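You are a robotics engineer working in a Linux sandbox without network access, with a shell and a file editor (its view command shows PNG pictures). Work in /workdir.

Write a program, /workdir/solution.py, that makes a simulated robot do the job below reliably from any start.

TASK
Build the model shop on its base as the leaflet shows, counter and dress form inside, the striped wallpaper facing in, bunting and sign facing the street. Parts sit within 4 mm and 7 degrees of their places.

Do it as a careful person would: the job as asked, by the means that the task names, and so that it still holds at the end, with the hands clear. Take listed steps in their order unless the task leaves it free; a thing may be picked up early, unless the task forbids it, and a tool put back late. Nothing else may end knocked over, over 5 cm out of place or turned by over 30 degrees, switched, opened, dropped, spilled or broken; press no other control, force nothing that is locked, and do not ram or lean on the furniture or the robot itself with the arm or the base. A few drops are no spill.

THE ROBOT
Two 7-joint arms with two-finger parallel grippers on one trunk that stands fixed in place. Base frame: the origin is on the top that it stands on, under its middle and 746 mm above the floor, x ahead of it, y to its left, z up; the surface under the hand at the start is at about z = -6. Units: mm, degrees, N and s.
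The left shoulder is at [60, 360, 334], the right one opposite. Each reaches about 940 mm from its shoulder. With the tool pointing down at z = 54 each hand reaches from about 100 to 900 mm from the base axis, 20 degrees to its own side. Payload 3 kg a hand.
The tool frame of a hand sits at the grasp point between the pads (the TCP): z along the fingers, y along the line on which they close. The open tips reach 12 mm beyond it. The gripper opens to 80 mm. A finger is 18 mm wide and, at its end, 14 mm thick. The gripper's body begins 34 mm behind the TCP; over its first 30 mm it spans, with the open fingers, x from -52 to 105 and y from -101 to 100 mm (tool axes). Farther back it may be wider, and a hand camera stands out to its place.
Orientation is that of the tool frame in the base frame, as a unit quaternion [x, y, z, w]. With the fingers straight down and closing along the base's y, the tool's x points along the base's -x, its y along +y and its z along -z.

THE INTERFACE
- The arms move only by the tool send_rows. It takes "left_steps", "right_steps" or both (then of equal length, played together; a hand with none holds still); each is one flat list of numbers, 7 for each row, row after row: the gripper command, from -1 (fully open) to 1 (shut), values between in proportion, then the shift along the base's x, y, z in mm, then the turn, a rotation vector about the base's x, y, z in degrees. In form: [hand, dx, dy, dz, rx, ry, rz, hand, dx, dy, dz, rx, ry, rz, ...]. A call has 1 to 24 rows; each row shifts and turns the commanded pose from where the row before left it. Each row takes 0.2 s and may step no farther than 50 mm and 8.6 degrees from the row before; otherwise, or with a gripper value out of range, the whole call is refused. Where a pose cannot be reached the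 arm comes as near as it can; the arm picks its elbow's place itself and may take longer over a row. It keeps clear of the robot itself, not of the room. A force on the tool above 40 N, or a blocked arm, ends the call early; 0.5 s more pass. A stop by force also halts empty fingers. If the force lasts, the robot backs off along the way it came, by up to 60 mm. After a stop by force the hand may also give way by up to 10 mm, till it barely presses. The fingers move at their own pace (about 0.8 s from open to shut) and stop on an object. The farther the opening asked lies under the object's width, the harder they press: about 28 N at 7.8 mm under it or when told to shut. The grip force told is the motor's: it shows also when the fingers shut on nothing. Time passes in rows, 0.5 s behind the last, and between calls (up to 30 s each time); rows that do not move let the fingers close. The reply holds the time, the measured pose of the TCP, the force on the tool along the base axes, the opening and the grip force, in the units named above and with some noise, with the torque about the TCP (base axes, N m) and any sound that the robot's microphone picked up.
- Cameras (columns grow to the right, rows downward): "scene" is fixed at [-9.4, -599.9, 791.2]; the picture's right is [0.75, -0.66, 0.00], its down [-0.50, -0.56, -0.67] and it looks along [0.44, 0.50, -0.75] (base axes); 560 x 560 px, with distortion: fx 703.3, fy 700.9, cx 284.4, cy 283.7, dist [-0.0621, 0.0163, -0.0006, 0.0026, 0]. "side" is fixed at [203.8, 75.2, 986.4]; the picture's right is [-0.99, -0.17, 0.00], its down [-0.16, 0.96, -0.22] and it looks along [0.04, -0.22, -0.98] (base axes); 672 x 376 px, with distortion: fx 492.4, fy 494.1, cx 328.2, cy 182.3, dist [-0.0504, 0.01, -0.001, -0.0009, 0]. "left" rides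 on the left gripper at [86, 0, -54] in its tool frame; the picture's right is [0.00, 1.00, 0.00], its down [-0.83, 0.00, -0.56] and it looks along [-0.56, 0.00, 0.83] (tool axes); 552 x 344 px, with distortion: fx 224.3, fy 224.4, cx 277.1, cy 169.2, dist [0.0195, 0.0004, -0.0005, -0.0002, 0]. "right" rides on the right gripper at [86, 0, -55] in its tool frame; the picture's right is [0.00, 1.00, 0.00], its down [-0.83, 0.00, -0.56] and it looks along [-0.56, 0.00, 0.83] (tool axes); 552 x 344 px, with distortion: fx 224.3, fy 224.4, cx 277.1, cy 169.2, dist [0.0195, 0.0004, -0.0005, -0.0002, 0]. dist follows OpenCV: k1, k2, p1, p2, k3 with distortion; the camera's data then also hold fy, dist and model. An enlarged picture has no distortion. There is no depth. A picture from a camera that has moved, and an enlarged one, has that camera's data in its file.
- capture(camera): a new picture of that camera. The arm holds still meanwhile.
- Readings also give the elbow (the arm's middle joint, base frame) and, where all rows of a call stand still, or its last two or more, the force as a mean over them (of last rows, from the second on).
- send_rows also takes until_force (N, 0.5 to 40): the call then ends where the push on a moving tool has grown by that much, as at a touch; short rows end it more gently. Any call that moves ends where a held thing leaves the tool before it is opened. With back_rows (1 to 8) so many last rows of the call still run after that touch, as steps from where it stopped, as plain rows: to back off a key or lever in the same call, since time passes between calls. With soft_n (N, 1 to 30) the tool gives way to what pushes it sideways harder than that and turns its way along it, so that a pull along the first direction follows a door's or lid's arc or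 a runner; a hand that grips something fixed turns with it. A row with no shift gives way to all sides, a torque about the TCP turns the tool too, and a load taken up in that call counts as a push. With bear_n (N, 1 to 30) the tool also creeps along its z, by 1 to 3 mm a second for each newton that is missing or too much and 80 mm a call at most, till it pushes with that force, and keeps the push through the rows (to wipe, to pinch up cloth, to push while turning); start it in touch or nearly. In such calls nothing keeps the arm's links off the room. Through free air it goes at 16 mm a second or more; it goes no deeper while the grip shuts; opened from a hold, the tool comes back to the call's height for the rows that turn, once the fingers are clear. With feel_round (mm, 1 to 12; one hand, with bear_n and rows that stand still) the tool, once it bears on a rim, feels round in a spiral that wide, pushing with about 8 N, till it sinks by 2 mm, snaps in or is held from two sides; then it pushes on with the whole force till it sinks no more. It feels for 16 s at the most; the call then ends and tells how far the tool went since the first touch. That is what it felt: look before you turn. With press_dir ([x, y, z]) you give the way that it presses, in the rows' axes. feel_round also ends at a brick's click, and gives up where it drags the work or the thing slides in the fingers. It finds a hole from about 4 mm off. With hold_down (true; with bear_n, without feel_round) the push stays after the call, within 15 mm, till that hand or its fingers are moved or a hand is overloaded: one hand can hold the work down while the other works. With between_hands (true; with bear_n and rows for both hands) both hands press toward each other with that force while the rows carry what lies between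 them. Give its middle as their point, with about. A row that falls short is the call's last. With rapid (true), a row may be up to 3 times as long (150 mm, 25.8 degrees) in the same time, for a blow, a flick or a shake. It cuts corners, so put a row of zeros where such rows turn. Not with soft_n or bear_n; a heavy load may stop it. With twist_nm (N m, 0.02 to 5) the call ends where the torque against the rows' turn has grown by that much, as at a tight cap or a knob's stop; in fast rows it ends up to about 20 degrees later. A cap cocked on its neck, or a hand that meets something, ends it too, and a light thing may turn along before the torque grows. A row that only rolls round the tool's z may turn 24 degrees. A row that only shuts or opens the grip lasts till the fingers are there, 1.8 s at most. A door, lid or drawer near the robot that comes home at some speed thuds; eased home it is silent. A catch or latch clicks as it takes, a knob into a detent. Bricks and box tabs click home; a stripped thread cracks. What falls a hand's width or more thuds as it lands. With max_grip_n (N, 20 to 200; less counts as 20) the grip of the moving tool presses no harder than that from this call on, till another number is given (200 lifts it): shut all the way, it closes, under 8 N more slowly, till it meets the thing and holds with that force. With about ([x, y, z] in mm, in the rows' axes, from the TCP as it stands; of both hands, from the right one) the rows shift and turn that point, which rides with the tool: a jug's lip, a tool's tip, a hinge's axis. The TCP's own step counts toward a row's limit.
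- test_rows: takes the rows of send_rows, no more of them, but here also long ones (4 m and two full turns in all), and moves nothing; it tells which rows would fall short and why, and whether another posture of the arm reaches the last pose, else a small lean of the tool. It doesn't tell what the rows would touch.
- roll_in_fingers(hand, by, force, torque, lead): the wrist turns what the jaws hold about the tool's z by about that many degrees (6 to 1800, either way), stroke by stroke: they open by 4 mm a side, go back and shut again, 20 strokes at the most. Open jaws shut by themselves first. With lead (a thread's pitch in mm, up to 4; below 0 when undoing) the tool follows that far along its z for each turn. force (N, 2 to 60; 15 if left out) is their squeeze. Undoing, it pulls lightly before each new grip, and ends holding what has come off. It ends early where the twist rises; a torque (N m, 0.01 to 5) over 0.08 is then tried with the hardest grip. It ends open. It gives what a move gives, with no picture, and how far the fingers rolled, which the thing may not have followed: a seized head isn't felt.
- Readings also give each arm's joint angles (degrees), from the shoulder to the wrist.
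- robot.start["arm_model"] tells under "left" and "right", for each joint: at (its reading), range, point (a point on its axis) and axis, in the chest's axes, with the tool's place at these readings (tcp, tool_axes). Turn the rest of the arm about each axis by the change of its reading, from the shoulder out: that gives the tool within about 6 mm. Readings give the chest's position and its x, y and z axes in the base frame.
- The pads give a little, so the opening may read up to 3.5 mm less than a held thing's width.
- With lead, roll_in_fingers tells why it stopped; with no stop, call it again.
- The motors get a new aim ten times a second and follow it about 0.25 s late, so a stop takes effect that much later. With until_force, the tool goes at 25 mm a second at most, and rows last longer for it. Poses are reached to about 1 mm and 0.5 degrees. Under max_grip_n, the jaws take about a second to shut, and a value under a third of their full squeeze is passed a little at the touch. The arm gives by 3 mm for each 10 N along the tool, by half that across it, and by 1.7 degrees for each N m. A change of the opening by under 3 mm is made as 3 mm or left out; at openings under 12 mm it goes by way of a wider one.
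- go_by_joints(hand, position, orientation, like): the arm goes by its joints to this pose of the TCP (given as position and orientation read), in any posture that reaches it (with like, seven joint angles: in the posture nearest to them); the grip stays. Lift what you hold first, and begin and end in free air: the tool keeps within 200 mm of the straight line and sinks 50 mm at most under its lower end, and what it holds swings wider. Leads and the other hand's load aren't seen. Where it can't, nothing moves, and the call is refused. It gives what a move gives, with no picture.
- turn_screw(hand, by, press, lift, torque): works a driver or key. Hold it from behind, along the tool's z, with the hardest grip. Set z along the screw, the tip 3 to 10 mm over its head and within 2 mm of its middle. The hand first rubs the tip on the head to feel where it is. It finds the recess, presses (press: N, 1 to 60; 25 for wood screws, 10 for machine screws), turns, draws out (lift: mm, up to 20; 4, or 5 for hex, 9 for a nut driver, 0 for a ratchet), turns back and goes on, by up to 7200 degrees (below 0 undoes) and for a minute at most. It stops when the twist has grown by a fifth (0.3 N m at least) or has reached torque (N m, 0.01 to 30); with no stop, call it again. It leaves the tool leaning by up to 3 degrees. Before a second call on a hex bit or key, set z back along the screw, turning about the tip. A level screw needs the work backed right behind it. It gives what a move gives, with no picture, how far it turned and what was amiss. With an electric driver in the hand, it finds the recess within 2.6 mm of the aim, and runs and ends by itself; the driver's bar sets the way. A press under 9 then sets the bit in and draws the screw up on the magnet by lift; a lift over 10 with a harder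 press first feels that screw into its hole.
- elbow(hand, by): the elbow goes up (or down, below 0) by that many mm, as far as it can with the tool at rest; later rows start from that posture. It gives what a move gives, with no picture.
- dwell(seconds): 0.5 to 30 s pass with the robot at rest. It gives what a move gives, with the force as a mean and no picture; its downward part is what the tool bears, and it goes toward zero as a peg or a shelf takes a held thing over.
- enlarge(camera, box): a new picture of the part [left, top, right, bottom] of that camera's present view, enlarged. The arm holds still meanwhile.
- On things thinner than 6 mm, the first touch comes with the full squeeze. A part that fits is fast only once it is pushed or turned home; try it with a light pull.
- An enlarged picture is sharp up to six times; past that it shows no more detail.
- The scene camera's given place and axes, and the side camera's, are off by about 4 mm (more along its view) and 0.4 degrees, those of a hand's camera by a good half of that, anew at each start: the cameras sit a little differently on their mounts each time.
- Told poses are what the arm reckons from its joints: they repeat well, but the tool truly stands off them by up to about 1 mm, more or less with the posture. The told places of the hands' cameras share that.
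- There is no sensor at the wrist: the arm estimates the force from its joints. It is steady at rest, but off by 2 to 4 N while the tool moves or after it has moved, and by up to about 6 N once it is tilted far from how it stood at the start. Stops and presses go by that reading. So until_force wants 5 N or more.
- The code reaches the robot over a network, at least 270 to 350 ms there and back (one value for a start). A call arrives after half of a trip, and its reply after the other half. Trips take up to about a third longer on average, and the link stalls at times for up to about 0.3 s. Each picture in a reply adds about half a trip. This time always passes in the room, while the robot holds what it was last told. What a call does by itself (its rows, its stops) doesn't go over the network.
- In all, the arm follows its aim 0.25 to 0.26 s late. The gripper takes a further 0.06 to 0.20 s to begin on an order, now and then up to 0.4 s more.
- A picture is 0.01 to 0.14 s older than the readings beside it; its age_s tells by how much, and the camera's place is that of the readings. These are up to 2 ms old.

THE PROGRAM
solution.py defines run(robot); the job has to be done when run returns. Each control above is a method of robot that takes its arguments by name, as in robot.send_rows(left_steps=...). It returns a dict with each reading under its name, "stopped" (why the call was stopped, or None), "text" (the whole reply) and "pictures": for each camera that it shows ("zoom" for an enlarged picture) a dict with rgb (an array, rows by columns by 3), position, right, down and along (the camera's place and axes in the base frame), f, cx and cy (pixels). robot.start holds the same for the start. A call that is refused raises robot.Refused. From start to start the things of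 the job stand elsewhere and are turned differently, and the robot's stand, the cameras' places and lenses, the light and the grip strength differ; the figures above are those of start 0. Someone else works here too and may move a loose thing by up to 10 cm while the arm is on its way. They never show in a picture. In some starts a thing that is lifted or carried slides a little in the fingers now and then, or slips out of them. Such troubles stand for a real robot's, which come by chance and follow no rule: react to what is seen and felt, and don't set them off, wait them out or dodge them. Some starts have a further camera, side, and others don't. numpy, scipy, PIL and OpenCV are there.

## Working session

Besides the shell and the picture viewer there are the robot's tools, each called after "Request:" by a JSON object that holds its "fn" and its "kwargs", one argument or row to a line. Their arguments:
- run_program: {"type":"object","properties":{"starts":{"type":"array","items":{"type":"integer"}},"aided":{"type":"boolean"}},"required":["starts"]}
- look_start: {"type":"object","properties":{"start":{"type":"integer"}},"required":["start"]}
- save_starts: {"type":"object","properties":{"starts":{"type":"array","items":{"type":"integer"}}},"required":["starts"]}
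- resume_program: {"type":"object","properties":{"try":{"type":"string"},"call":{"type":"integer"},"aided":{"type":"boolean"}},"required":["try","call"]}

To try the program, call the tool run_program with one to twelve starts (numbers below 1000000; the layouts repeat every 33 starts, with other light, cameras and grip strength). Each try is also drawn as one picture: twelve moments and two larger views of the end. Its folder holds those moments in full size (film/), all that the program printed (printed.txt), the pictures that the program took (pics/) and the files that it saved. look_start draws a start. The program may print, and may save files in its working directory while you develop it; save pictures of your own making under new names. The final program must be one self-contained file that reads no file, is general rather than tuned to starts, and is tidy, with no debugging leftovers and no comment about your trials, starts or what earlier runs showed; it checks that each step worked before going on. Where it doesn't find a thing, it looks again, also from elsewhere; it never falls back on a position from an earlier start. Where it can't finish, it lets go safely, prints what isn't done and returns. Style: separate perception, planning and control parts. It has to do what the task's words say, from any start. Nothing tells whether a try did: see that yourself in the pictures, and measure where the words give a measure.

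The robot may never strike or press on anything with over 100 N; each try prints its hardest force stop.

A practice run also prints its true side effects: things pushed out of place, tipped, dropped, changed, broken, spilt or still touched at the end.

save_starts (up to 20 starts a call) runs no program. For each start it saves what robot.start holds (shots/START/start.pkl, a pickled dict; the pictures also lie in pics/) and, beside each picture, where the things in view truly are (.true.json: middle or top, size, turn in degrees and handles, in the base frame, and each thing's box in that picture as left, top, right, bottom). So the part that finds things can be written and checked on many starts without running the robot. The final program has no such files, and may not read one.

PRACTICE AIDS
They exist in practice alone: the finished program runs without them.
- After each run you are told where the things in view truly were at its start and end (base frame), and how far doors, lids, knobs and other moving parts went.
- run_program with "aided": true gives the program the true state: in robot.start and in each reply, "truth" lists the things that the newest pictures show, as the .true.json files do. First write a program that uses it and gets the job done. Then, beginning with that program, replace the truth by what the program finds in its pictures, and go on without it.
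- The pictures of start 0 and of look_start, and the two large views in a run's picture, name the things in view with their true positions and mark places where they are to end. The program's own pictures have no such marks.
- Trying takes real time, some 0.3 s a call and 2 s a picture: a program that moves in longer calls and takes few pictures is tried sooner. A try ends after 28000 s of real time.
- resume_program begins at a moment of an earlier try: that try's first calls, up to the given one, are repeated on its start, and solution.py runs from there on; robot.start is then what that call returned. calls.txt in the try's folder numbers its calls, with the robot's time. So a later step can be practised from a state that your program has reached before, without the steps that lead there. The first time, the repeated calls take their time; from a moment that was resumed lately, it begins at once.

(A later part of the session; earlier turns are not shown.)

Request:
{"fn": "run_program", "kwargs": {
  "starts": [2,3,6,7,9,11,12,13,14,15,16,18],
  "aided": true
}}

```text
start 2: the program ran to its end; ended at 925 s after 549 calls; force stops 0; side effects: none; picture: runs/024_start2/film.png
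truly, at the start (base frame, mm): shop base middle [239.0, -171.0, -3.0], turned -89.0 degrees; shop counter middle [273.0, -352.0, 6.0], turned 84.0 degrees; dress form stand middle [115.0, 77.0, 12.0], turned 34.0 degrees; dress form middle [326.0, -179.0, 7.0], turned -95.0 degrees; long shop wall middle [402.0, 67.0, 35.0], turned -106.0 degrees; short shop wall middle [283.0, 147.0, 35.0], turned -106.0 degrees; short shop wall middle [302.0, 48.0, 35.0], turned -106.0 degrees; gate panel middle [325.0, 130.0, 35.0], turned -106.0 degrees; window panel middle [358.0, 79.0, 35.0], turned -106.0 degrees; shop roof middle [416.0, -298.0, -1.0], turned 125.0 degrees; shop sign middle [236.0, 150.0, 12.0], turned -106.0 degrees; chimney middle [92.0, -182.0, 7.0], turned 1.0 degrees; rose pot middle [466.0, -155.0, 6.0], turned -166.0 degrees; rose pot middle [193.0, -374.0, 6.0], turned 46.0 degrees; street lamp middle [214.0, 72.0, 38.0], turned -106.0 degrees; shop leaflet middle [618.0, -216.0, 122.0], turned -91.0 degrees
truly, at the end (base frame, mm): shop base middle [281.0, -69.0, -3.0], turned 169.0 degrees; shop counter middle [306.0, -101.0, 11.0], turned -11.0 degrees; dress form stand middle [249.0, -84.0, 17.0], turned 35.0 degrees; dress form middle [249.0, -84.0, 42.0], turned -56.0 degrees; long shop wall middle [272.0, -116.0, 35.0], turned 169.0 degrees; short shop wall middle [349.0, -105.0, 35.0], turned 79.0 degrees; short shop wall middle [204.0, -78.0, 35.0], turned -101.0 degrees; gate panel middle [329.0, -75.0, 35.0], turned 169.0 degrees; window panel middle [254.0, -61.0, 35.0], turned 169.0 degrees; shop roof middle [277.0, -91.0, 79.0], turned 169.0 degrees; shop sign middle [292.0, -78.0, 96.0], turned 169.0 degrees; chimney middle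 [220.0, -91.0, 95.0], turned -11.0 degrees; rose pot middle [365.0, -48.0, 11.0], turned 35.0 degrees; rose pot middle [306.0, -37.0, 11.0], turned 79.0 degrees; street lamp middle [211.0, -17.0, 38.0], turned -146.0 degrees; wall rack middle [314.0, 92.0, -3.0], turned -106.0 degrees
t 924.6 BAD []

start 3: the program ran to its end; ended at 967 s after 591 calls; force stops 0; side effects: none; picture: runs/024_start3/film.png
truly, at the start (base frame, mm): shop base middle [289.0, -184.0, 2.0], turned -91.0 degrees; shop counter middle [176.0, -349.0, 11.0], turned -24.0 degrees; dress form stand middle [528.0, -115.0, 17.0], turned -101.0 degrees; dress form middle [329.0, -354.0, 12.0], turned 114.0 degrees; long shop wall middle [411.0, 41.0, 40.0], turned -92.0 degrees; short shop wall middle [275.0, 90.0, 40.0], turned -92.0 degrees; short shop wall middle [318.0, -3.0, 40.0], turned -92.0 degrees; gate panel middle [321.0, 84.0, 40.0], turned -92.0 degrees; window panel middle [365.0, 42.0, 40.0], turned -92.0 degrees; shop roof middle [510.0, -276.0, 4.0], turned 100.0 degrees; shop sign middle [229.0, 81.0, 17.0], turned -92.0 degrees; chimney middle [415.0, -179.0, 11.0], turned -135.0 degrees; rose pot middle [404.0, -336.0, 10.0], turned -53.0 degrees; rose pot middle [474.0, -115.0, 10.0], turned 63.0 degrees; street lamp middle [227.0, 0.0, 44.0], turned -92.0 degrees; book cover middle [345.0, -562.0, 9.0], turned -87.0 degrees
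truly, at the end (base frame, mm): shop base middle [240.0, -158.0, 2.0], turned 151.0 degrees; shop counter middle [253.0, -196.0, 16.0], turned -29.0 degrees; dress form stand middle [205.0, -162.0, 22.0], turned 135.0 degrees; dress form middle [205.0, -163.0, 47.0], turned 89.0 degrees; long shop wall middle [216.0, -200.0, 40.0], turned 151.0 degrees; short shop wall middle [294.0, -214.0, 40.0], turned 61.0 degrees; short shop wall middle [164.0, -141.0, 40.0], turned -119.0 degrees; gate panel middle [284.0, -180.0, 40.0], turned 151.0 degrees; window panel middle [216.0, -142.0, 40.0], turned 151.0 degrees; shop roof middle [230.0, -178.0, 84.0], turned 151.0 degrees; shop sign middle [248.0, -170.0, 102.0], turned 151.0 degrees; chimney middle [176.0, -159.0, 101.0], turned -119.0 degrees; rose pot middle [327.0, -165.0, 16.0], turned -60.0 degrees; rose pot middle [273.0, -135.0, 16.0], turned 45.0 degrees; street lamp middle [189.0, -85.0, 44.0], turned -15.0 degrees; wall rack middle [320.0, 43.0, 2.0], turned -92.0 degrees
t 966.3 BAD []

start 6: the program ran to its end; ended at 990 s after 598 calls; force stops 0; side effects: none; picture: runs/024_start6/film.png
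truly, at the start (base frame, mm): shop base middle [322.0, -328.0, 2.0], turned -88.0 degrees; shop counter middle [209.0, -211.0, 11.0], turned -171.0 degrees; dress form stand middle [210.0, -295.0, 16.0], turned 143.0 degrees; dress form middle [125.0, -554.0, 11.0], turned -9.0 degrees; long shop wall middle [478.0, -59.0, 39.0], turned -68.0 degrees; short shop wall middle [337.0, -68.0, 39.0], turned -68.0 degrees; short shop wall middle [412.0, -134.0, 39.0], turned -68.0 degrees; gate panel middle [380.0, -56.0, 39.0], turned -68.0 degrees; window panel middle [436.0, -76.0, 39.0], turned -68.0 degrees; shop roof middle [488.0, -427.0, 4.0], turned 80.0 degrees; shop sign middle [299.0, -94.0, 16.0], turned -68.0 degrees; chimney middle [401.0, -499.0, 11.0], turned 22.0 degrees; rose pot middle [323.0, -538.0, 10.0], turned -29.0 degrees; rose pot middle [201.0, -433.0, 10.0], turned -1.0 degrees; street lamp middle [329.0, -168.0, 42.0], turned -68.0 degrees; shop leaflet middle [665.0, -269.0, 119.0], turned -87.0 degrees
truly, at the end (base frame, mm): shop base middle [348.0, -329.0, 2.0], turned -175.0 degrees; shop counter middle [380.0, -352.0, 15.0], turned -175.0 degrees; dress form stand middle [322.0, -351.0, 21.0], turned 170.0 degrees; dress form middle [322.0, -352.0, 45.0], turned 34.0 degrees; long shop wall middle [352.0, -376.0, 39.0], turned -175.0 degrees; short shop wall middle [422.0, -345.0, 39.0], turned 95.0 degrees; short shop wall middle [276.0, -357.0, 39.0], turned -85.0 degrees; gate panel middle [380.0, -56.0, 39.0], turned -67.0 degrees; window panel middle [320.0, -327.0, 39.0], turned -175.0 degrees; shop roof middle [346.0, -351.0, 82.0], turned -174.0 degrees; shop sign middle [299.0, -94.0, 16.0], turned -68.0 degrees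; chimney middle [293.0, -367.0, 98.0], turned 96.0 degrees; rose pot middle [421.0, -287.0, 15.0], turned 50.0 degrees; rose pot middle [363.0, -292.0, 15.0], turned 140.0 degrees; street lamp middle [267.0, -299.0, 42.0], turned -25.0 degrees; wall rack middle [395.0, -93.0, 2.0], turned -68.0 degrees
SKIP gate 
SKIP sign the sign is not where it was
t 989.4 BAD [('gate', [-8.0, -266.2, -0.5], 0, 108), ('roof', [3.9, -0.1, -0.4], 0, 1), ('chimney', [4.5, 1.3, -0.5], 0, 1), ('sign', [40.2, -244.3, -83.0], 0, 107)]

start 7: the program ran to its end; ended at 1143 s after 686 calls; force stops 0; side effects: none; picture: runs/024_start7/film.png
truly, at the start (base frame, mm): shop base middle [308.0, -145.0, -2.0], turned -16.0 degrees; shop counter middle [315.0, -405.0, 7.0], turned -170.0 degrees; dress form stand middle [518.0, -65.0, 13.0], turned 163.0 degrees; dress form middle [257.0, -398.0, 8.0], turned 53.0 degrees; long shop wall middle [413.0, 57.0, 37.0], turned -87.0 degrees; short shop wall middle [270.0, 95.0, 37.0], turned -87.0 degrees; short shop wall middle [322.0, 5.0, 37.0], turned -87.0 degrees; gate panel middle [317.0, 93.0, 37.0], turned -87.0 degrees; window panel middle [366.0, 54.0, 37.0], turned -87.0 degrees; shop roof middle [308.0, -334.0, 0.0], turned -9.0 degrees; shop sign middle [224.0, 82.0, 13.0], turned -87.0 degrees; chimney middle [133.0, -250.0, 8.0], turned 25.0 degrees; rose pot middle [433.0, -267.0, 6.0], turned 169.0 degrees; rose pot middle [92.0, -247.0, 6.0], turned 66.0 degrees; street lamp middle [229.0, -1.0, 40.0], turned -87.0 degrees; book page middle [337.0, -539.0, 4.0], turned -94.0 degrees
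truly, at the end (base frame, mm): shop base middle [355.0, -162.0, -2.0], turned 56.0 degrees; shop counter middle [315.0, -173.0, 12.0], turned -125.0 degrees; dress form stand middle [354.0, -127.0, 18.0], turned 73.0 degrees; dress form middle [354.0, -127.0, 44.0], turned 55.0 degrees; long shop wall middle [314.0, -135.0, 37.0], turned 56.0 degrees; short shop wall middle [293.0, -212.0, 37.0], turned -34.0 degrees; short shop wall middle [378.0, -87.0, 37.0], turned 146.0 degrees; gate panel middle [329.0, -206.0, 37.0], turned 56.0 degrees; window panel middle [374.0, -140.0, 37.0], turned 56.0 degrees; shop roof middle [335.0, -151.0, 82.0], turned 56.0 degrees; shop sign middle [342.0, -170.0, 99.0], turned 56.0 degrees; chimney middle [358.0, -97.0, 99.0], turned 56.0 degrees; rose pot middle [340.0, -250.0, 12.0], turned -139.0 degrees; rose pot middle [375.0, -199.0, 12.0], turned -174.0 degrees; street lamp middle [433.0, -118.0, 40.0], turned -109.0 degrees; wall rack middle [320.0, 51.0, -2.0], turned -87.0 degrees
t 1141.9 BAD []

start 9: the program ran to its end; ended at 775 s after 464 calls; force stops 0; side effects: shop gate is still touched; picture: runs/024_start9/film.png
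truly, at the start (base frame, mm): shop base middle [363.0, -320.0, -2.0], turned -86.0 degrees; shop counter middle [102.0, -485.0, 7.0], turned 139.0 degrees; dress form stand middle [500.0, -157.0, 14.0], turned -52.0 degrees; dress form middle [265.0, -393.0, 8.0], turned 17.0 degrees; long shop wall middle [515.0, -30.0, 38.0], turned -89.0 degrees; short shop wall middle [371.0, 14.0, 38.0], turned -89.0 degrees; short shop wall middle [421.0, -80.0, 38.0], turned -89.0 degrees; gate panel middle [419.0, 10.0, 38.0], turned -89.0 degrees; window panel middle [467.0, -31.0, 38.0], turned -89.0 degrees; shop roof middle [532.0, -419.0, 0.0], turned 63.0 degrees; shop sign middle [324.0, 3.0, 14.0], turned -89.0 degrees; chimney middle [403.0, -538.0, 8.0], turned 107.0 degrees; rose pot middle [334.0, -461.0, 7.0], turned -175.0 degrees; rose pot middle [182.0, -230.0, 7.0], turned -116.0 degrees; street lamp middle [326.0, -82.0, 41.0], turned -89.0 degrees; shop leaflet middle [711.0, -301.0, 115.0], turned -86.0 degrees
truly, at the end (base frame, mm): shop base middle [405.0, -270.0, -2.0], turned -158.0 degrees; shop counter middle [445.0, -283.0, 13.0], turned -158.0 degrees; dress form stand middle [386.0, -301.0, 19.0], turned 52.0 degrees; dress form middle [386.0, -301.0, 44.0], turned 36.0 degrees; long shop wall middle [424.0, -316.0, 38.0], turned -158.0 degrees; short shop wall middle [485.0, -262.0, 38.0], turned 112.0 degrees; short shop wall middle [343.0, -320.0, 38.0], turned -68.0 degrees; gate panel middle [249.0, -720.0, 349.0], turned 134.0 degrees; window panel middle [376.0, -278.0, 38.0], turned -158.0 degrees; shop roof middle [532.0, -419.0, 0.0], turned 63.0 degrees; shop sign middle [324.0, 3.0, 14.0], turned -89.0 degrees; chimney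 middle [403.0, -538.0, 8.0], turned 107.0 degrees; rose pot middle [334.0, -461.0, 7.0], turned -175.0 degrees; rose pot middle [182.0, -230.0, 7.0], turned -116.0 degrees; street lamp middle [326.0, -82.0, 41.0], turned -89.0 degrees; shop leaflet middle [711.0, -301.0, 115.0], turned -86.0 degrees
SKIP gate the gate does not go home
Stopped: held.
t 774.0 BAD [('gate', [363.9, 362.0, 311.1], 3, 68), ('roof', [-61.9, 162.5, -83.5], 0, 139), ('chimney', [45.2, 214.0, -92.7], 0, 5), ('sign', [-14.5, -289.8, -87.2], 0, 69), ('lamp', [-79.5, -163.8, -0.0], 0, 0), ('left pot', [274.1, -82.6, -5.7], 0, 0), ('middle pot', [210.8, -82.6, -5.7], 0, 0)]

start 11: the program ran to its end; ended at 994 s after 609 calls; force stops 0; side effects: none; picture: runs/024_start11/film.png
truly, at the start (base frame, mm): shop base middle [349.0, -192.0, 1.0], turned -85.0 degrees; shop counter middle [501.0, -152.0, 10.0], turned 172.0 degrees; dress form stand middle [203.0, 50.0, 16.0], turned 33.0 degrees; dress form middle [457.0, -321.0, 11.0], turned 75.0 degrees; long shop wall middle [459.0, 47.0, 40.0], turned -88.0 degrees; short shop wall middle [319.0, 89.0, 40.0], turned -88.0 degrees; short shop wall middle [368.0, -2.0, 40.0], turned -88.0 degrees; gate panel middle [365.0, 85.0, 40.0], turned -88.0 degrees; window panel middle [413.0, 46.0, 40.0], turned -88.0 degrees; shop roof middle [276.0, -434.0, 3.0], turned 169.0 degrees; shop sign middle [273.0, 77.0, 16.0], turned -88.0 degrees; chimney middle [440.0, -372.0, 10.0], turned -46.0 degrees; rose pot middle [248.0, -178.0, 9.0], turned -44.0 degrees; rose pot middle [359.0, -321.0, 9.0], turned -108.0 degrees; street lamp middle [276.0, -5.0, 43.0], turned -88.0 degrees; book page middle [447.0, -564.0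, 7.0], turned -86.0 degrees
truly, at the end (base frame, mm): shop base middle [397.0, -165.0, 1.0], turned -157.0 degrees; shop counter middle [435.0, -177.0, 15.0], turned 23.0 degrees; dress form stand middle [378.0, -195.0, 21.0], turned -7.0 degrees; dress form middle [378.0, -195.0, 46.0], turned 143.0 degrees; long shop wall middle [416.0, -209.0, 40.0], turned -157.0 degrees; short shop wall middle [475.0, -156.0, 40.0], turned 113.0 degrees; short shop wall middle [337.0, -215.0, 40.0], turned -67.0 degrees; gate panel middle [440.0, -141.0, 40.0], turned -157.0 degrees; window panel middle [368.0, -172.0, 40.0], turned -157.0 degrees; shop roof middle [405.0, -183.0, 84.0], turned -155.0 degrees; shop sign middle [409.0, -163.0, 102.0], turned -155.0 degrees; chimney middle [358.0, -216.0, 101.0], turned -65.0 degrees; rose pot middle [456.0, -99.0, 15.0], turned -81.0 degrees; rose pot middle [399.0, -123.0, 15.0], turned 38.0 degrees; street lamp middle [307.0, -161.0, 43.0], turned 22.0 degrees; shop leaflet middle [662.0, -217.0, 118.0], turned -89.0 degrees
t 993.2 BAD [('roof', [-0.3, -3.0, -0.6], 0, 2), ('sign', [0.6, -3.3, 0.1], 0, 2)]

start 12: the program ran to its end; ended at 1022 s after 627 calls; force stops 0; side effects: shop pot is still touched; picture: runs/024_start12/film.png
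truly, at the start (base frame, mm): shop base middle [341.0, -212.0, 0.0], turned -74.0 degrees; shop counter middle [321.0, -356.0, 8.0], turned -153.0 degrees; dress form stand middle [210.0, -273.0, 14.0], turned 96.0 degrees; dress form middle [323.0, -427.0, 9.0], turned -173.0 degrees; long shop wall middle [331.0, -14.0, 36.0], turned -86.0 degrees; short shop wall middle [200.0, 21.0, 36.0], turned -86.0 degrees; short shop wall middle [248.0, -62.0, 36.0], turned -86.0 degrees; gate panel middle [243.0, 19.0, 36.0], turned -86.0 degrees; window panel middle [288.0, -17.0, 36.0], turned -86.0 degrees; shop roof middle [515.0, -372.0, 2.0], turned 71.0 degrees; shop sign middle [157.0, 8.0, 14.0], turned -86.0 degrees; chimney middle [186.0, -183.0, 9.0], turned -10.0 degrees; rose pot middle [331.0, -511.0, 8.0], turned -145.0 degrees; rose pot middle [212.0, -225.0, 8.0], turned -74.0 degrees; street lamp middle [162.0, -68.0, 39.0], turned -86.0 degrees; book cover middle [373.0, -629.0, 7.0], turned -84.0 degrees
truly, at the end (base frame, mm): shop base middle [389.0, -203.0, 0.0], turned 38.0 degrees; shop counter middle [351.0, -202.0, 13.0], turned -141.0 degrees; dress form middle [398.0, -172.0, 42.0], turned 172.0 degrees; long shop wall middle [361.0, -168.0, 36.0], turned 38.0 degrees; short shop wall middle [321.0, -230.0, 36.0], turned -52.0 degrees; short shop wall middle [431.0, -144.0, 36.0], turned 128.0 degrees; gate panel middle [355.0, -234.0, 36.0], turned 38.0 degrees; window panel middle [412.0, -189.0, 36.0], turned 38.0 degrees; shop roof middle [376.0, -188.0, 77.0], turned 38.0 degrees; shop sign middle [376.0, -208.0, 93.0], turned 38.0 degrees; chimney middle [411.0, -149.0, 93.0], turned 38.0 degrees; rose pot middle [247.0, -720.0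, 369.0], turned 32.0 degrees; rose pot middle [212.0, -225.0, 8.0], turned -74.0 degrees; street lamp middle [470.0, -186.0, 39.0], turned -81.0 degrees; wall rack middle [245.0, -19.0, 0.0], turned -86.0 degrees; spacer strip middle [279.0, -738.0, 5.0], turned 6.0 degrees
SKIP left pot the left pot does not go home
Stopped: held.
t 1021.2 BAD [('left pot', [-78.4, 126.1, -5.3], 0, 0), ('middle pot', [-135.8, 126.1, -5.3], 0, 0)]

start 13: the program ran to its end; ended at 548 s after 319 calls; force stops 0; side effects: shop roof is still touched; picture: runs/024_start13/film.png
truly, at the start (base frame, mm): shop base middle [321.0, -118.0, 3.0], turned -88.0 degrees; shop counter middle [210.0, -306.0, 12.0], turned -84.0 degrees; dress form stand middle [419.0, 246.0, 18.0], turned 167.0 degrees; dress form middle [168.0, -185.0, 13.0], turned -176.0 degrees; long shop wall middle [411.0, 99.0, 41.0], turned -83.0 degrees; short shop wall middle [270.0, 128.0, 41.0], turned -83.0 degrees; short shop wall middle [326.0, 43.0, 41.0], turned -83.0 degrees; gate panel middle [316.0, 129.0, 41.0], turned -83.0 degrees; window panel middle [366.0, 94.0, 41.0], turned -83.0 degrees; shop roof middle [463.0, -207.0, 5.0], turned 63.0 degrees; shop sign middle [226.0, 113.0, 18.0], turned -83.0 degrees; chimney middle [361.0, -242.0, 12.0], turned 159.0 degrees; rose pot middle [311.0, -247.0, 11.0], turned 108.0 degrees; rose pot middle [273.0, -347.0, 11.0], turned 129.0 degrees; street lamp middle [236.0, 33.0, 44.0], turned -83.0 degrees; shop leaflet middle [669.0, -75.0, 122.0], turned -83.0 degrees
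truly, at the end (base frame, mm): shop base middle [320.0, -120.0, 3.0], turned 169.0 degrees; shop counter middle [344.0, -152.0, 17.0], turned 169.0 degrees; dress form stand middle [288.0, -134.0, 23.0], turned 126.0 degrees; dress form middle [288.0, -133.0, 47.0], turned 154.0 degrees; long shop wall middle [311.0, -167.0, 41.0], turned 169.0 degrees; short shop wall middle [270.0, 128.0, 41.0], turned -83.0 degrees; short shop wall middle [326.0, 43.0, 41.0], turned -83.0 degrees; gate panel middle [316.0, 129.0, 41.0], turned -83.0 degrees; window panel middle [366.0, 94.0, 41.0], turned -83.0 degrees; shop roof middle [248.0, -720.0, 360.0], turned -45.0 degrees; shop sign middle [226.0, 113.0, 18.0], turned -83.0 degrees; chimney middle [361.0, -242.0, 12.0], turned 159.0 degrees; rose pot middle [311.0, -247.0, 11.0], turned 108.0 degrees; rose pot middle [273.0, -347.0, 11.0], turned 129.0 degrees; street lamp middle [236.0, 33.0, 44.0], turned -83.0 degrees; wall rack middle [321.0, 88.0, 3.0], turned -83.0 degrees
SKIP left wall the rack is not where it was
Stopped: held.
t 547.8 BAD [('dress form', [0.6, -1.3, -1.0], 6, 0), ('left wall', [99.0, -183.4, -0.1], 0, 162), ('right wall', [-48.5, -183.4, -0.1], 0, 18), ('window', [-32.6, -215.8, -0.1], 0, 108), ('gate', [99.9, -240.6, -0.1], 0, 108), ('roof', [-43.8, 580.5, 275.2], 3, 146), ('chimney', [-118.1, 79.6, -89.2], 0, 10), ('sign', [148.9, -216.8, -83.7], 0, 108), ('lamp', [32.9, -95.8, -0.2], 0, 0), ('left pot', [63.4, 162.7, -6.0], 0, 0), ('middle pot', [2.8, 162.7, -6.0], 0, 0)]

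start 14: the program ran to its end; ended at 1046 s after 628 calls; force stops 0; side effects: none; picture: runs/024_start14/film.png
truly, at the start (base frame, mm): shop base middle [334.0, -286.0, -3.0], turned -88.0 degrees; shop counter middle [271.0, -447.0, 6.0], turned 165.0 degrees; dress form stand middle [136.0, -225.0, 11.0], turned -159.0 degrees; dress form middle [302.0, -133.0, 6.0], turned -17.0 degrees; long shop wall middle [475.0, -10.0, 34.0], turned -94.0 degrees; short shop wall middle [346.0, 44.0, 34.0], turned -94.0 degrees; short shop wall middle [383.0, -47.0, 34.0], turned -94.0 degrees; gate panel middle [390.0, 36.0, 34.0], turned -94.0 degrees; window panel middle [431.0, -7.0, 34.0], turned -94.0 degrees; shop roof middle [478.0, -306.0, -1.0], turned -62.0 degrees; shop sign middle [302.0, 38.0, 11.0], turned -94.0 degrees; chimney middle [147.0, -501.0, 6.0], turned 120.0 degrees; rose pot middle [504.0, -491.0, 5.0], turned -13.0 degrees; rose pot middle [187.0, -400.0, 5.0], turned 121.0 degrees; street lamp middle [296.0, -40.0, 37.0], turned -94.0 degrees; book page middle [445.0, -641.0, 3.0], turned -86.0 degrees
truly, at the end (base frame, mm): shop base middle [333.0, -263.0, -3.0], turned -115.0 degrees; shop counter middle [368.0, -247.0, 10.0], turned -115.0 degrees; dress form stand middle [339.0, -296.0, 16.0], turned -113.0 degrees; dress form middle [339.0, -296.0, 40.0], turned 95.0 degrees; long shop wall middle [375.0, -283.0, 34.0], turned -115.0 degrees; short shop wall middle [383.0, -207.0, 34.0], turned 155.0 degrees; short shop wall middle [322.0, -337.0, 34.0], turned -26.0 degrees; gate panel middle [350.0, -220.0, 34.0], turned -115.0 degrees; window panel middle [319.0, -287.0, 34.0], turned -115.0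 degrees; shop roof middle [355.0, -273.0, 76.0], turned -114.0 degrees; shop sign middle [346.0, -255.0, 93.0], turned -115.0 degrees; chimney middle [342.0, -325.0, 92.0], turned -115.0 degrees; rose pot middle [333.0, -179.0, 10.0], turned -160.0 degrees; rose pot middle [309.0, -232.0, 10.0], turned -116.0 degrees; street lamp middle [267.0, -316.0, 37.0], turned -25.0 degrees; shop leaflet middle [664.0, -215.0, 114.0], turned -83.0 degrees
t 1045.5 BAD [('roof', [-0.2, 2.6, -0.2], 0, 1), ('chimney', [-0.4, 3.1, -0.1], 0, 0), ('sign', [-1.0, 2.5, 0.4], 0, 0)]

start 15: the program ran to its end; ended at 615 s after 368 calls; force stops 0; side effects: shop gate is still touched; picture: runs/024_start15/film.png
truly, at the start (base frame, mm): shop base middle [257.0, -104.0, 6.0], turned -178.0 degrees; shop counter middle [160.0, -229.0, 15.0], turned 163.0 degrees; dress form stand middle [162.0, 260.0, 21.0], turned 155.0 degrees; dress form middle [311.0, -219.0, 15.0], turned 72.0 degrees; long shop wall middle [383.0, 118.0, 44.0], turned -76.0 degrees; short shop wall middle [242.0, 129.0, 44.0], turned -76.0 degrees; short shop wall middle [307.0, 52.0, 44.0], turned -76.0 degrees; gate panel middle [286.0, 135.0, 44.0], turned -76.0 degrees; window panel middle [339.0, 107.0, 44.0], turned -76.0 degrees; shop roof middle [447.0, -113.0, 8.0], turned -82.0 degrees; shop sign middle [201.0, 108.0, 21.0], turned -76.0 degrees; chimney middle [416.0, -301.0, 15.0], turned 43.0 degrees; rose pot middle [259.0, -350.0, 14.0], turned -107.0 degrees; rose pot middle [248.0, -259.0, 14.0], turned -56.0 degrees; street lamp middle [220.0, 31.0, 47.0], turned -76.0 degrees; shop leaflet middle [633.0, -49.0, 128.0], turned -96.0 degrees
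truly, at the end (base frame, mm): shop base middle [257.0, -105.0, 6.0], turned -177.0 degrees; shop counter middle [301.0, -100.0, 21.0], turned 178.0 degrees; dress form stand middle [230.0, -126.0, 26.0], turned -118.0 degrees; dress form middle [229.0, -126.0, 50.0], turned 137.0 degrees; long shop wall middle [259.0, -152.0, 44.0], turned -177.0 degrees; short shop wall middle [330.0, -123.0, 44.0], turned 92.0 degrees; short shop wall middle [185.0, -130.0, 44.0], turned -87.0 degrees; gate panel middle [253.0, -725.0, 352.0], turned 134.0 degrees; window panel middle [236.0, -104.0, 50.0], turned -178.0 degrees; shop roof middle [447.0, -113.0, 8.0], turned -82.0 degrees; shop sign middle [201.0, 108.0, 21.0], turned -76.0 degrees; chimney middle [416.0, -301.0, 15.0], turned 43.0 degrees; rose pot middle [259.0, -350.0, 14.0], turned -107.0 degrees; rose pot middle [248.0, -259.0, 14.0], turned -56.0 degrees; street lamp middle [220.0, 31.0, 47.0], turned -76.0 degrees; wall rack middle [296.0, 96.0, 6.0], turned -76.0 degrees
SKIP counter 
SKIP gate the gate does not go home
Stopped: held.
t 614.7 BAD [('counter', [-14.3, -28.6, 1.3], 88, 5), ('window', [-7.0, 0.9, 6.4], 12, 1), ('gate', [84.3, 621.9, 308.4], 12, 49), ('roof', [-189.3, -4.0, -78.8], 0, 95), ('chimney', [-202.4, 172.1, -88.0], 0, 40), ('sign', [56.7, -221.6, -82.5], 0, 101), ('lamp', [-47.9, -99.9, 0.4], 0, 0), ('left pot', [94.8, 189.2, -5.9], 0, 0), ('middle pot', [35.0, 189.2, -5.9], 0, 0)]

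start 16: the program crashed; ended at 124 s after 72 calls; force stops 0; side effects: none; picture: runs/024_start16/film.png
truly, at the start (base frame, mm): shop base middle [243.0, -352.0, 2.0], turned -15.0 degrees; shop counter middle [172.0, -490.0, 10.0], turned -121.0 degrees; dress form stand middle [526.0, -63.0, 16.0], turned 122.0 degrees; dress form middle [463.0, -448.0, 11.0], turned 171.0 degrees; long shop wall middle [412.0, -43.0, 38.0], turned -82.0 degrees; short shop wall middle [278.0, -18.0, 38.0], turned -82.0 degrees; short shop wall middle [332.0, -97.0, 38.0], turned -82.0 degrees; gate panel middle [321.0, -17.0, 38.0], turned -82.0 degrees; window panel middle [369.0, -49.0, 38.0], turned -82.0 degrees; shop roof middle [511.0, -273.0, 3.0], turned -51.0 degrees; shop sign middle [236.0, -33.0, 16.0], turned -82.0 degrees; chimney middle [274.0, -214.0, 10.0], turned 13.0 degrees; rose pot middle [508.0, -402.0, 9.0], turned -41.0 degrees; rose pot middle [468.0, -75.0, 9.0], turned 173.0 degrees; street lamp middle [247.0, -109.0, 41.0], turned -82.0 degrees; book cover middle [392.0, -650.0, 9.0], turned -84.0 degrees
truly, at the end (base frame, mm): shop base middle [243.0, -352.0, 2.0], turned -15.0 degrees; shop counter middle [277.0, 164.0, 3.0], turned -123.0 degrees; dress form stand middle [526.0, -63.0, 16.0], turned 122.0 degrees; dress form middle [463.0, -448.0, 11.0], turned 171.0 degrees; long shop wall middle [412.0, -43.0, 38.0], turned -82.0 degrees; short shop wall middle [278.0, -18.0, 38.0], turned -82.0 degrees; short shop wall middle [332.0, -97.0, 38.0], turned -82.0 degrees; gate panel middle [321.0, -17.0, 38.0], turned -82.0 degrees; window panel middle [369.0, -49.0, 38.0], turned -82.0 degrees; shop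 roof middle [511.0, -273.0, 3.0], turned -51.0 degrees; shop sign middle [236.0, -33.0, 16.0], turned -82.0 degrees; chimney middle [274.0, -214.0, 10.0], turned 13.0 degrees; rose pot middle [508.0, -402.0, 9.0], turned -41.0 degrees; rose pot middle [468.0, -75.0, 9.0], turned 173.0 degrees; street lamp middle [247.0, -109.0, 41.0], turned -82.0 degrees; wall rack middle [326.0, -55.0, 2.0], turned -82.0 degrees
SKIP counter 
Traceback (most recent call last):
  File "solution.py", line 1694, in run
    builder.build()
    ~~~~~~~~~~~~~^^
  File "solution.py", line 1620, in build
    self.insist(self.make_room, counter)
    ~~~~~~~~~~~^^^^^^^^^^^^^^^^^^^^^^^^^
  File "solution.py", line 1829, in _ins
    _insist(self,step,part)
    ~~~~~~~^^^^^^^^^^^^^^^^
  File "solution.py", line 1635, in insist
    return step(*arguments)
  File "solution.py", line 1683, in make_room
    if slide := self.planner.base_slide(handle):
                ~~~~~~~~~~~~~~~~~~~~~~~^^^^^^^^
  File "solution.py", line 1106, in base_slide
    if cost < most - 0.2 and self.pulls(slide, handle):
                             ~~~~~~~~~~^^^^^^^^^^^^^^^
  File "solution.py", line 1129, in pulls
    way = slide.way @ inverse(slide.way[0]) @ part.pose
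          ~~~~~~~~~~~~~~~~~~~~~~~~~~~~~~~~~~^~~~~~~~~~~
ValueError: matmul: Input operand 1 does not have enough dimensions (has 0, gufunc core with signature (n?,k),(k,m?)->(n?,m?) requires 1)

start 18: the program ran to its end; ended at 936 s after 583 calls; force stops 0; side effects: none; picture: runs/024_start18/film.png
truly, at the start (base frame, mm): shop base middle [183.0, -159.0, 5.0], turned 162.0 degrees; shop counter middle [238.0, -277.0, 13.0], turned 1.0 degrees; dress form stand middle [173.0, 163.0, 18.0], turned -100.0 degrees; dress form middle [311.0, -99.0, 13.0], turned -164.0 degrees; long shop wall middle [422.0, 97.0, 40.0], turned -82.0 degrees; short shop wall middle [293.0, 121.0, 40.0], turned -82.0 degrees; short shop wall middle [345.0, 44.0, 40.0], turned -82.0 degrees; gate panel middle [334.0, 122.0, 40.0], turned -82.0 degrees; window panel middle [381.0, 91.0, 40.0], turned -82.0 degrees; shop roof middle [478.0, -235.0, 7.0], turned -165.0 degrees; shop sign middle [253.0, 106.0, 18.0], turned -82.0 degrees; chimney middle [450.0, -136.0, 13.0], turned -15.0 degrees; rose pot middle [476.0, -308.0, 12.0], turned -79.0 degrees; rose pot middle [320.0, -244.0, 12.0], turned -147.0 degrees; street lamp middle [263.0, 32.0, 42.0], turned -82.0 degrees; shop leaflet middle [677.0, -159.0, 128.0], turned -90.0 degrees
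truly, at the end (base frame, mm): shop base middle [237.0, -152.0, 5.0], turned 149.0 degrees; shop counter middle [249.0, -187.0, 17.0], turned -31.0 degrees; dress form middle [205.0, -154.0, 45.0], turned 150.0 degrees; long shop wall middle [215.0, -189.0, 40.0], turned 149.0 degrees; short shop wall middle [286.0, -205.0, 40.0], turned 59.0 degrees; short shop wall middle [170.0, -136.0, 40.0], turned -121.0 degrees; gate panel middle [277.0, -172.0, 39.0], turned 149.0 degrees; window panel middle [216.0, -136.0, 39.0], turned 149.0 degrees; shop roof middle [229.0, -171.0, 79.0], turned 149.0 degrees; shop sign middle [247.0, -164.0, 95.0], turned 149.0 degrees; chimney middle [181.0, -153.0, 95.0], turned -31.0 degrees; rose pot middle [316.0, -160.0, 17.0], turned -106.0 degrees; rose pot middle [268.0, -132.0, 17.0], turned -106.0 degrees; street lamp middle [193.0, -85.0, 42.0], turned -16.0 degrees; wall rack middle [340.0, 85.0, 5.0], turned -82.0 degrees; spacer strip middle [224.0, -737.0, 10.0], turned 2.0 degrees
t 935.6 BAD [('roof', [-2.9, 0.1, -0.9], 0, 0), ('sign', [-3.7, -0.4, -0.4], 0, 0)]
```

```bash
cd /workdir && ls && wc -l dev/src/* dev/*.py && cat dev/src/00_head* dev/src/10_kit*
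```

```text
dev
pics
runs
shots
solution.py
start0
tmp
   135 dev/src/00_head.py
   141 dev/src/10_kit.py
    99 dev/src/20_world.py
    52 dev/src/30_picture.py
   224 dev/src/32_edges.py
    92 dev/src/40_kin.py
   144 dev/src/45_space.py
   272 dev/src/50_plan.py
   132 dev/src/60_rig.py
    58 dev/src/65_motion.py
   104 dev/src/70_eyes.py
   144 dev/src/75_hands.py
   101 dev/src/80_job.py
    26 dev/ba2.py
    38 dev/ba_base.py
    56 dev/base.py
    17 dev/e_build.py
    19 dev/e_fine.py
    32 dev/e_probe.py
    17 dev/e_probe2.py
    18 dev/e_probe3.py
    35 dev/e_profile.py
    29 dev/e_survey.py
    31 dev/e_truth.py
    10 dev/ed.py
    11 dev/env.py
    29 dev/feas.py
    44 dev/geo.py
    21 dev/kin0.py
    26 dev/lg.py
     4 dev/lib.py
     6 dev/mk.py
    16 dev/mont.py
    12 dev/names.py
    15 dev/plot.py
    21 dev/plotlay.py
    12 dev/pushes.py
     9 dev/show.py
    15 dev/truths.py
   103 dev/tw.py
  2370 total
"""Builds the model shop on its base, step by step as the leaflet shows.

Sections: geometry, the kit, perception, planning, control, the job.
Lengths are in mm, angles in degrees, poses are 4 x 4 matrices.
"""
import copy
import itertools
from dataclasses import dataclass, replace
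from functools import cache, cached_property

import cv2
import numpy as np
from numpy.linalg import inv as inverse
from scipy import ndimage
from scipy.spatial.transform import Rotation

# =============================================================================
# Geometry
# =============================================================================

UP = np.array([0.0, 0.0, 1.0])


def pose(x=0.0, y=0.0, z=0.0, rx=0.0, ry=0.0, rz=0.0):
    """Pose from a shift and a rotation vector."""
    T = np.eye(4)
    T[:3, :3] = cv2.Rodrigues(np.radians([rx, ry, rz]))[0]
    T[:3, 3] = x, y, z
    return T


def apply(T, points):
    return np.asarray(points, float) @ T[:3, :3].T + T[:3, 3]


def shifted(T, by):
    out = T.copy()
    out[:3, 3] += by
    return out


def slid(T, x, y, turn):
    """The pose after a shift and a turn on the level."""
    return pose(*(T[:3, 3] + (x, y, 0)), rz=turn) @ shifted(T, -T[:3, 3])


def turn_between(A, B):
    """Rotation vector, in the outer frame, that turns pose A into pose B."""
    return Rotation.from_matrix(B[:3, :3] @ A[:3, :3].T).as_rotvec(degrees=True)


def yaw_of(T):
    return np.degrees(np.arctan2(T[1, 0], T[0, 0]))


def angle_between(a, b):
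    return np.degrees(np.arccos(np.clip(unit(a) @ unit(b), -1, 1)))


def norm(v):
    return np.linalg.norm(v, axis=-1)


def unit(v):
    v = np.asarray(v, float)
    return v / np.maximum(norm(v), 1e-9)[..., None]


def dot(a, b):
    return np.einsum("...i,...i->...", a, b)


def first(items):
    return items[0]


def wrap(angle, period=360.0):
    return (angle + period / 2) % period - period / 2


@dataclass
class Boxes:
    """Blocks, given by the poses of their middles and their half sizes."""
    poses: np.ndarray
    halves: np.ndarray

    @staticmethod
    def spanning(*spans):
        """Blocks from (x0, x1, y0, y1, z0, z1)."""
        ends = np.reshape(spans, (-1, 3, 2)).astype(float)
        poses = np.tile(np.eye(4), (len(ends), 1, 1))
        poses[:, :3, 3] = ends.mean(2)
        return Boxes(poses, np.ptp(ends, axis=2) / 2)

    def __add__(self, other):
        return Boxes(np.concatenate([self.poses, other.poses]), np.concatenate([self.halves, other.halves]))

    def __getitem__(self, chosen):
        return Boxes(self.poses[chosen], self.halves[chosen])

    def moved(self, T):
        return Boxes(T @ self.poses, self.halves)

    def local(self, points):
        """Points in the frame of each block: (..., block, 3)."""
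        turns, middles = self.poses[:, :3, :3], self.poses[:, :3, 3]
        return np.tensordot(points, turns, (-1, 1)) - np.einsum("bi,bij->bj", middles, turns)

    def distances(self, points):
        return norm(np.maximum(np.abs(self.local(points)) - self.halves, 0))

    def gaps(self, poses, halves):
        """Least distance from these blocks to each of the given ones; below 0 where they overlap."""
        bound = self.distances(poses[:, :3, 3]) - norm(halves)[:, None]
        theirs, mine = np.nonzero(bound < 40)
        back = self.poses[mine, :3, :3].transpose(0, 2, 1)
        turn = back @ poses[theirs, :3, :3]
        offset = dot(back, (poses[theirs, :3, 3] - self.poses[mine, :3, 3])[:, None])
        own, other = np.broadcast_to(np.eye(3), turn.shape), turn.transpose(0, 2, 1)
        crossed = np.cross(own[:, :, None], other[:, None] + 1e-6).reshape(-1, 9, 3)
        axes = unit(np.concatenate([own, other, crossed], 1))
        apart = (np.abs(dot(axes, offset[:, None])) - dot(np.abs(axes), self.halves[mine, None])
                 - dot(np.abs(axes @ turn), halves[theirs, None]))
        bound[theirs, mine] = np.maximum(bound[theirs, mine], apart.max(1))
        return bound.min(1, initial=1e3)

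    def hide(self, eye, points, pad=0.0):
        """Which of the points these blocks, grown by pad, hide from the eye."""
        start, ends, halves = self.local(eye), self.local(points), self.halves + pad
        with np.errstate(divide="ignore", invalid="ignore"):
            a, b = (-halves - start) / (ends - start), (halves - start) / (ends - start)
        enter, leave = np.minimum(a, b).max(-1), np.maximum(a, b).min(-1)
        return ((enter < leave) & (enter < 1) & (enter > 0)).any(-1)


# =============================================================================
# The kit, at its nominal size
# =============================================================================

TAB = 8.5
HOLE_DEPTH = 9.0
WALL_HEIGHT = 70.0
BASE_HEIGHT = 14.0
RACK_HEIGHT = 14.0


class Shape:
    """A solid of stacked rings: circles (radius, z) or rectangles (half length, half width, z).

    holes are the dark rectangles (x, y, length, width) in its top.
    """

    def __init__(self, profile, holes=()):
        self.round = len(profile[0]) == 2
        if self.round:
            angles = np.radians(np.arange(0, 360, 15))
            ring = np.c_[np.cos(angles), np.sin(angles)]
            profile = [(r, r, z) for r, z in profile]
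        else:
            ring = np.array([(1, 1), (-1, 1), (-1, -1), (1, -1)])
        self.profile, self.holes = np.array(profile, float), holes
        self.rings = np.array([np.c_[ring * (hx, hy), np.full(len(ring), z)] for hx, hy, z in profile])
        self.bottom, self.top = self.profile[[0, -1], 2]
        self.half = self.profile[:, :2].max(0)
        self.flat = self.half[1] < 3


def panel(length, tab_length, height=WALL_HEIGHT):
    tab, half = tab_length / 2, length / 2
    return Shape([(tab, 1.8, 0), (tab, 1.8, TAB), (half, 2, TAB), (half, 2, TAB + height)])


BASE = Shape([(95, 58, -BASE_HEIGHT), (95, 58, 0)], holes=[
    (0, 47, 136, 4), (-73, 22, 4, 30), (73, 22, 4, 30), (-48, -3, 40, 4), (28, -3, 80, 4),
    (-30, 26, 30, 16), (28, 20, 14, 14), (-78, -36, 14, 14), (-18, -36, 14, 14), (78, -38, 14, 14)])
RACK = Shape([(82.5, 105, -RACK_HEIGHT), (82.5, 105, 0)], holes=[
    (0, 90, 136, 4), (0, 45, 80, 4), (-40, 0, 40, 4), (45, 0, 30, 4), (-45, -45, 30, 4), (-35, -90, 50, 4),
    (45, -90, 14, 14)])
ROOF = Shape([(68, 21, 0), (71, 23, 5), (79, 29, 5), (79, 29, 18)], holes=[(-12, -16, 50, 4), (54, 10, 13, 13)])
COUNTER = Shape([(14, 7, 0), (14.9, 7.9, 1), (14.9, 7.9, 27.5), (17, 9, 28.5), (17, 9, 31.5)])
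CHIMNEY = Shape([(5.5, 5.5, 0), (6.4, 6.4, 1), (6.4, 6.4, 28.5), (8, 8, 29), (8, 8, 32.5)])
STAND = Shape([(5.9, 0), (6.9, 1), (6.9, 18), (2.2, 21), (2.2, 41.5), (1, 43.5)])
FORM = Shape([(10, 0), (10, 3), (6.5, 14), (9.5, 25), (3, 29), (3, 33)])
POT = Shape([(5.9, 0), (6.9, 1), (6.9, 10), (9.4, 24), (5.5, 24.2), (8.6, 28.5), (2.5, 31.8)])
LAMP = Shape([(5.9, 0), (6.9, 1), (6.9, 20.5), (2.6, 26.5), (2.6, 65), (4.9, 65), (7.1, 79), (8.3, 79), (0.6, 85.5)])


@dataclass(eq=False)
class Thing:
    """A thing on the table; its frame lies at its foot, that of a board in its top."""
    name: str
    shape: Shape
    pose: np.ndarray = None
    scale: float = 1.0

    def at(self, x=0.0, y=0.0, z=0.0, yaw=0.0):
        """Pose of a place that is given in this thing's nominal measures."""
        return self.pose @ pose(*np.multiply((x, y, z), self.scale), rz=yaw)

    def box(self):
        (hx, hy), shape = self.shape.half, self.shape
        return Boxes.spanning(self.scale * np.array([-hx, hx, -hy, hy, shape.bottom, shape.top]))

    def corners(self, spare=0.0):
        box = self.box().moved(self.pose)
        return apply(box.poses[0], (box.halves + spare) * list(itertools.product((-1, 1), repeat=3)))


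@dataclass
class Hold:
    """How a part is held: pose is its pose in the tool frame."""
    hand: str
    pose: np.ndarray
    width: float


@dataclass(eq=False)
class Part(Thing):
    """A part of the shop.

    seat: x, y and z of its foot on the thing named in support.
    entry: how deep it goes into that thing, or over it.
    turns: the turns about its upright at which it is seated rightly.
    berth: x, y and z of its foot in the rack, if it has a place there.
    sidestep: how far beside its seat, along y, it comes down past its neighbours.
    pads: (x, z, closing direction, width) of the places where the fingers may take it.
    carrier: the name of the thing that it stands in now.
    """
    support: str = "base"
    seat: tuple = ()
    entry: float = HOLE_DEPTH
    turns: tuple = (0,)
    berth: tuple = None
    sidestep: float = 0.0
    pads: tuple = ()
    carrier: str = None
    hold: Hold = None

    @property
    def placed(self):
        return self.carrier == self.support

    @property
    def loose(self):
        return self.pose is not None and not self.hold and not self.carrier


def kit_parts():
    """The parts in the order of the leaflet's steps."""
    def wall(name, shape, seat, turn, berth, offsets=(0,), z=0.0, **more):
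        return Part(name, shape, seat=(*seat, z - TAB), entry=TAB, turns=(turn,), berth=(*berth, -TAB),
                    pads=[(offset, shape.top - 14, 90, 4) for offset in offsets], **more)

    def turned(name, shape, seat, height, width, **more):
        return Part(name, shape, seat=seat, turns=tuple(range(0, 360, 15)),
                    pads=[(0, height, direction, width) for direction in range(0, 180, 15)], **more)

    return [
        Part("counter", COUNTER, seat=(-30, 26, -HOLE_DEPTH), turns=(0, 180),
             pads=[(0, 26, 90, 18), (0, 26, 0, 34), (10, 26, 90, 18), (-10, 26, 90, 18)]),
        turned("stand", STAND, (28, 20, -HOLE_DEPTH), 18, 14),
        turned("dress form", FORM, (0, 0, 30), 25, 18, support="stand", entry=13.5),
        wall("long wall", panel(150, 136), (0, 47), 0, (0, 90), (0, -25, 25)),
        wall("left wall", panel(44, 30), (-73, 22), -90, (-45, -45), sidestep=-4),
        wall("right wall", panel(44, 30), (73, 22), 90, (45, 0), sidestep=-4),
        wall("window", panel(94, 80), (28, -3), 0, (0, 45), (0, -24, 24), sidestep=-4),
        wall("gate", panel(54, 40), (-48, -3), 0, (-40, 0), sidestep=-5),
        Part("roof", ROOF, seat=(0, 22, WALL_HEIGHT - 5), entry=5, pads=[(x, 14, 90, 58) for x in (0, -20, 20)]),
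        Part("chimney", CHIMNEY, support="roof", seat=(54, 10, ROOF.top - HOLE_DEPTH), turns=(0, 90, 180, 270),
             pads=[(0, 27, 0, 16), (0, 27, 90, 16)]),
        wall("sign", panel(64, 50, 24), (-12, -16), 0, (-35, -90), z=ROOF.top, support="roof"),
        turned("lamp", LAMP, (78, -38, -HOLE_DEPTH), 78, 16, berth=(45, -90, -HOLE_DEPTH)),
        turned("left pot", POT, (-78, -36, -HOLE_DEPTH), 23.5, 18),
        turned("middle pot", POT, (-18, -36, -HOLE_DEPTH), 23.5, 18),
    ]
```

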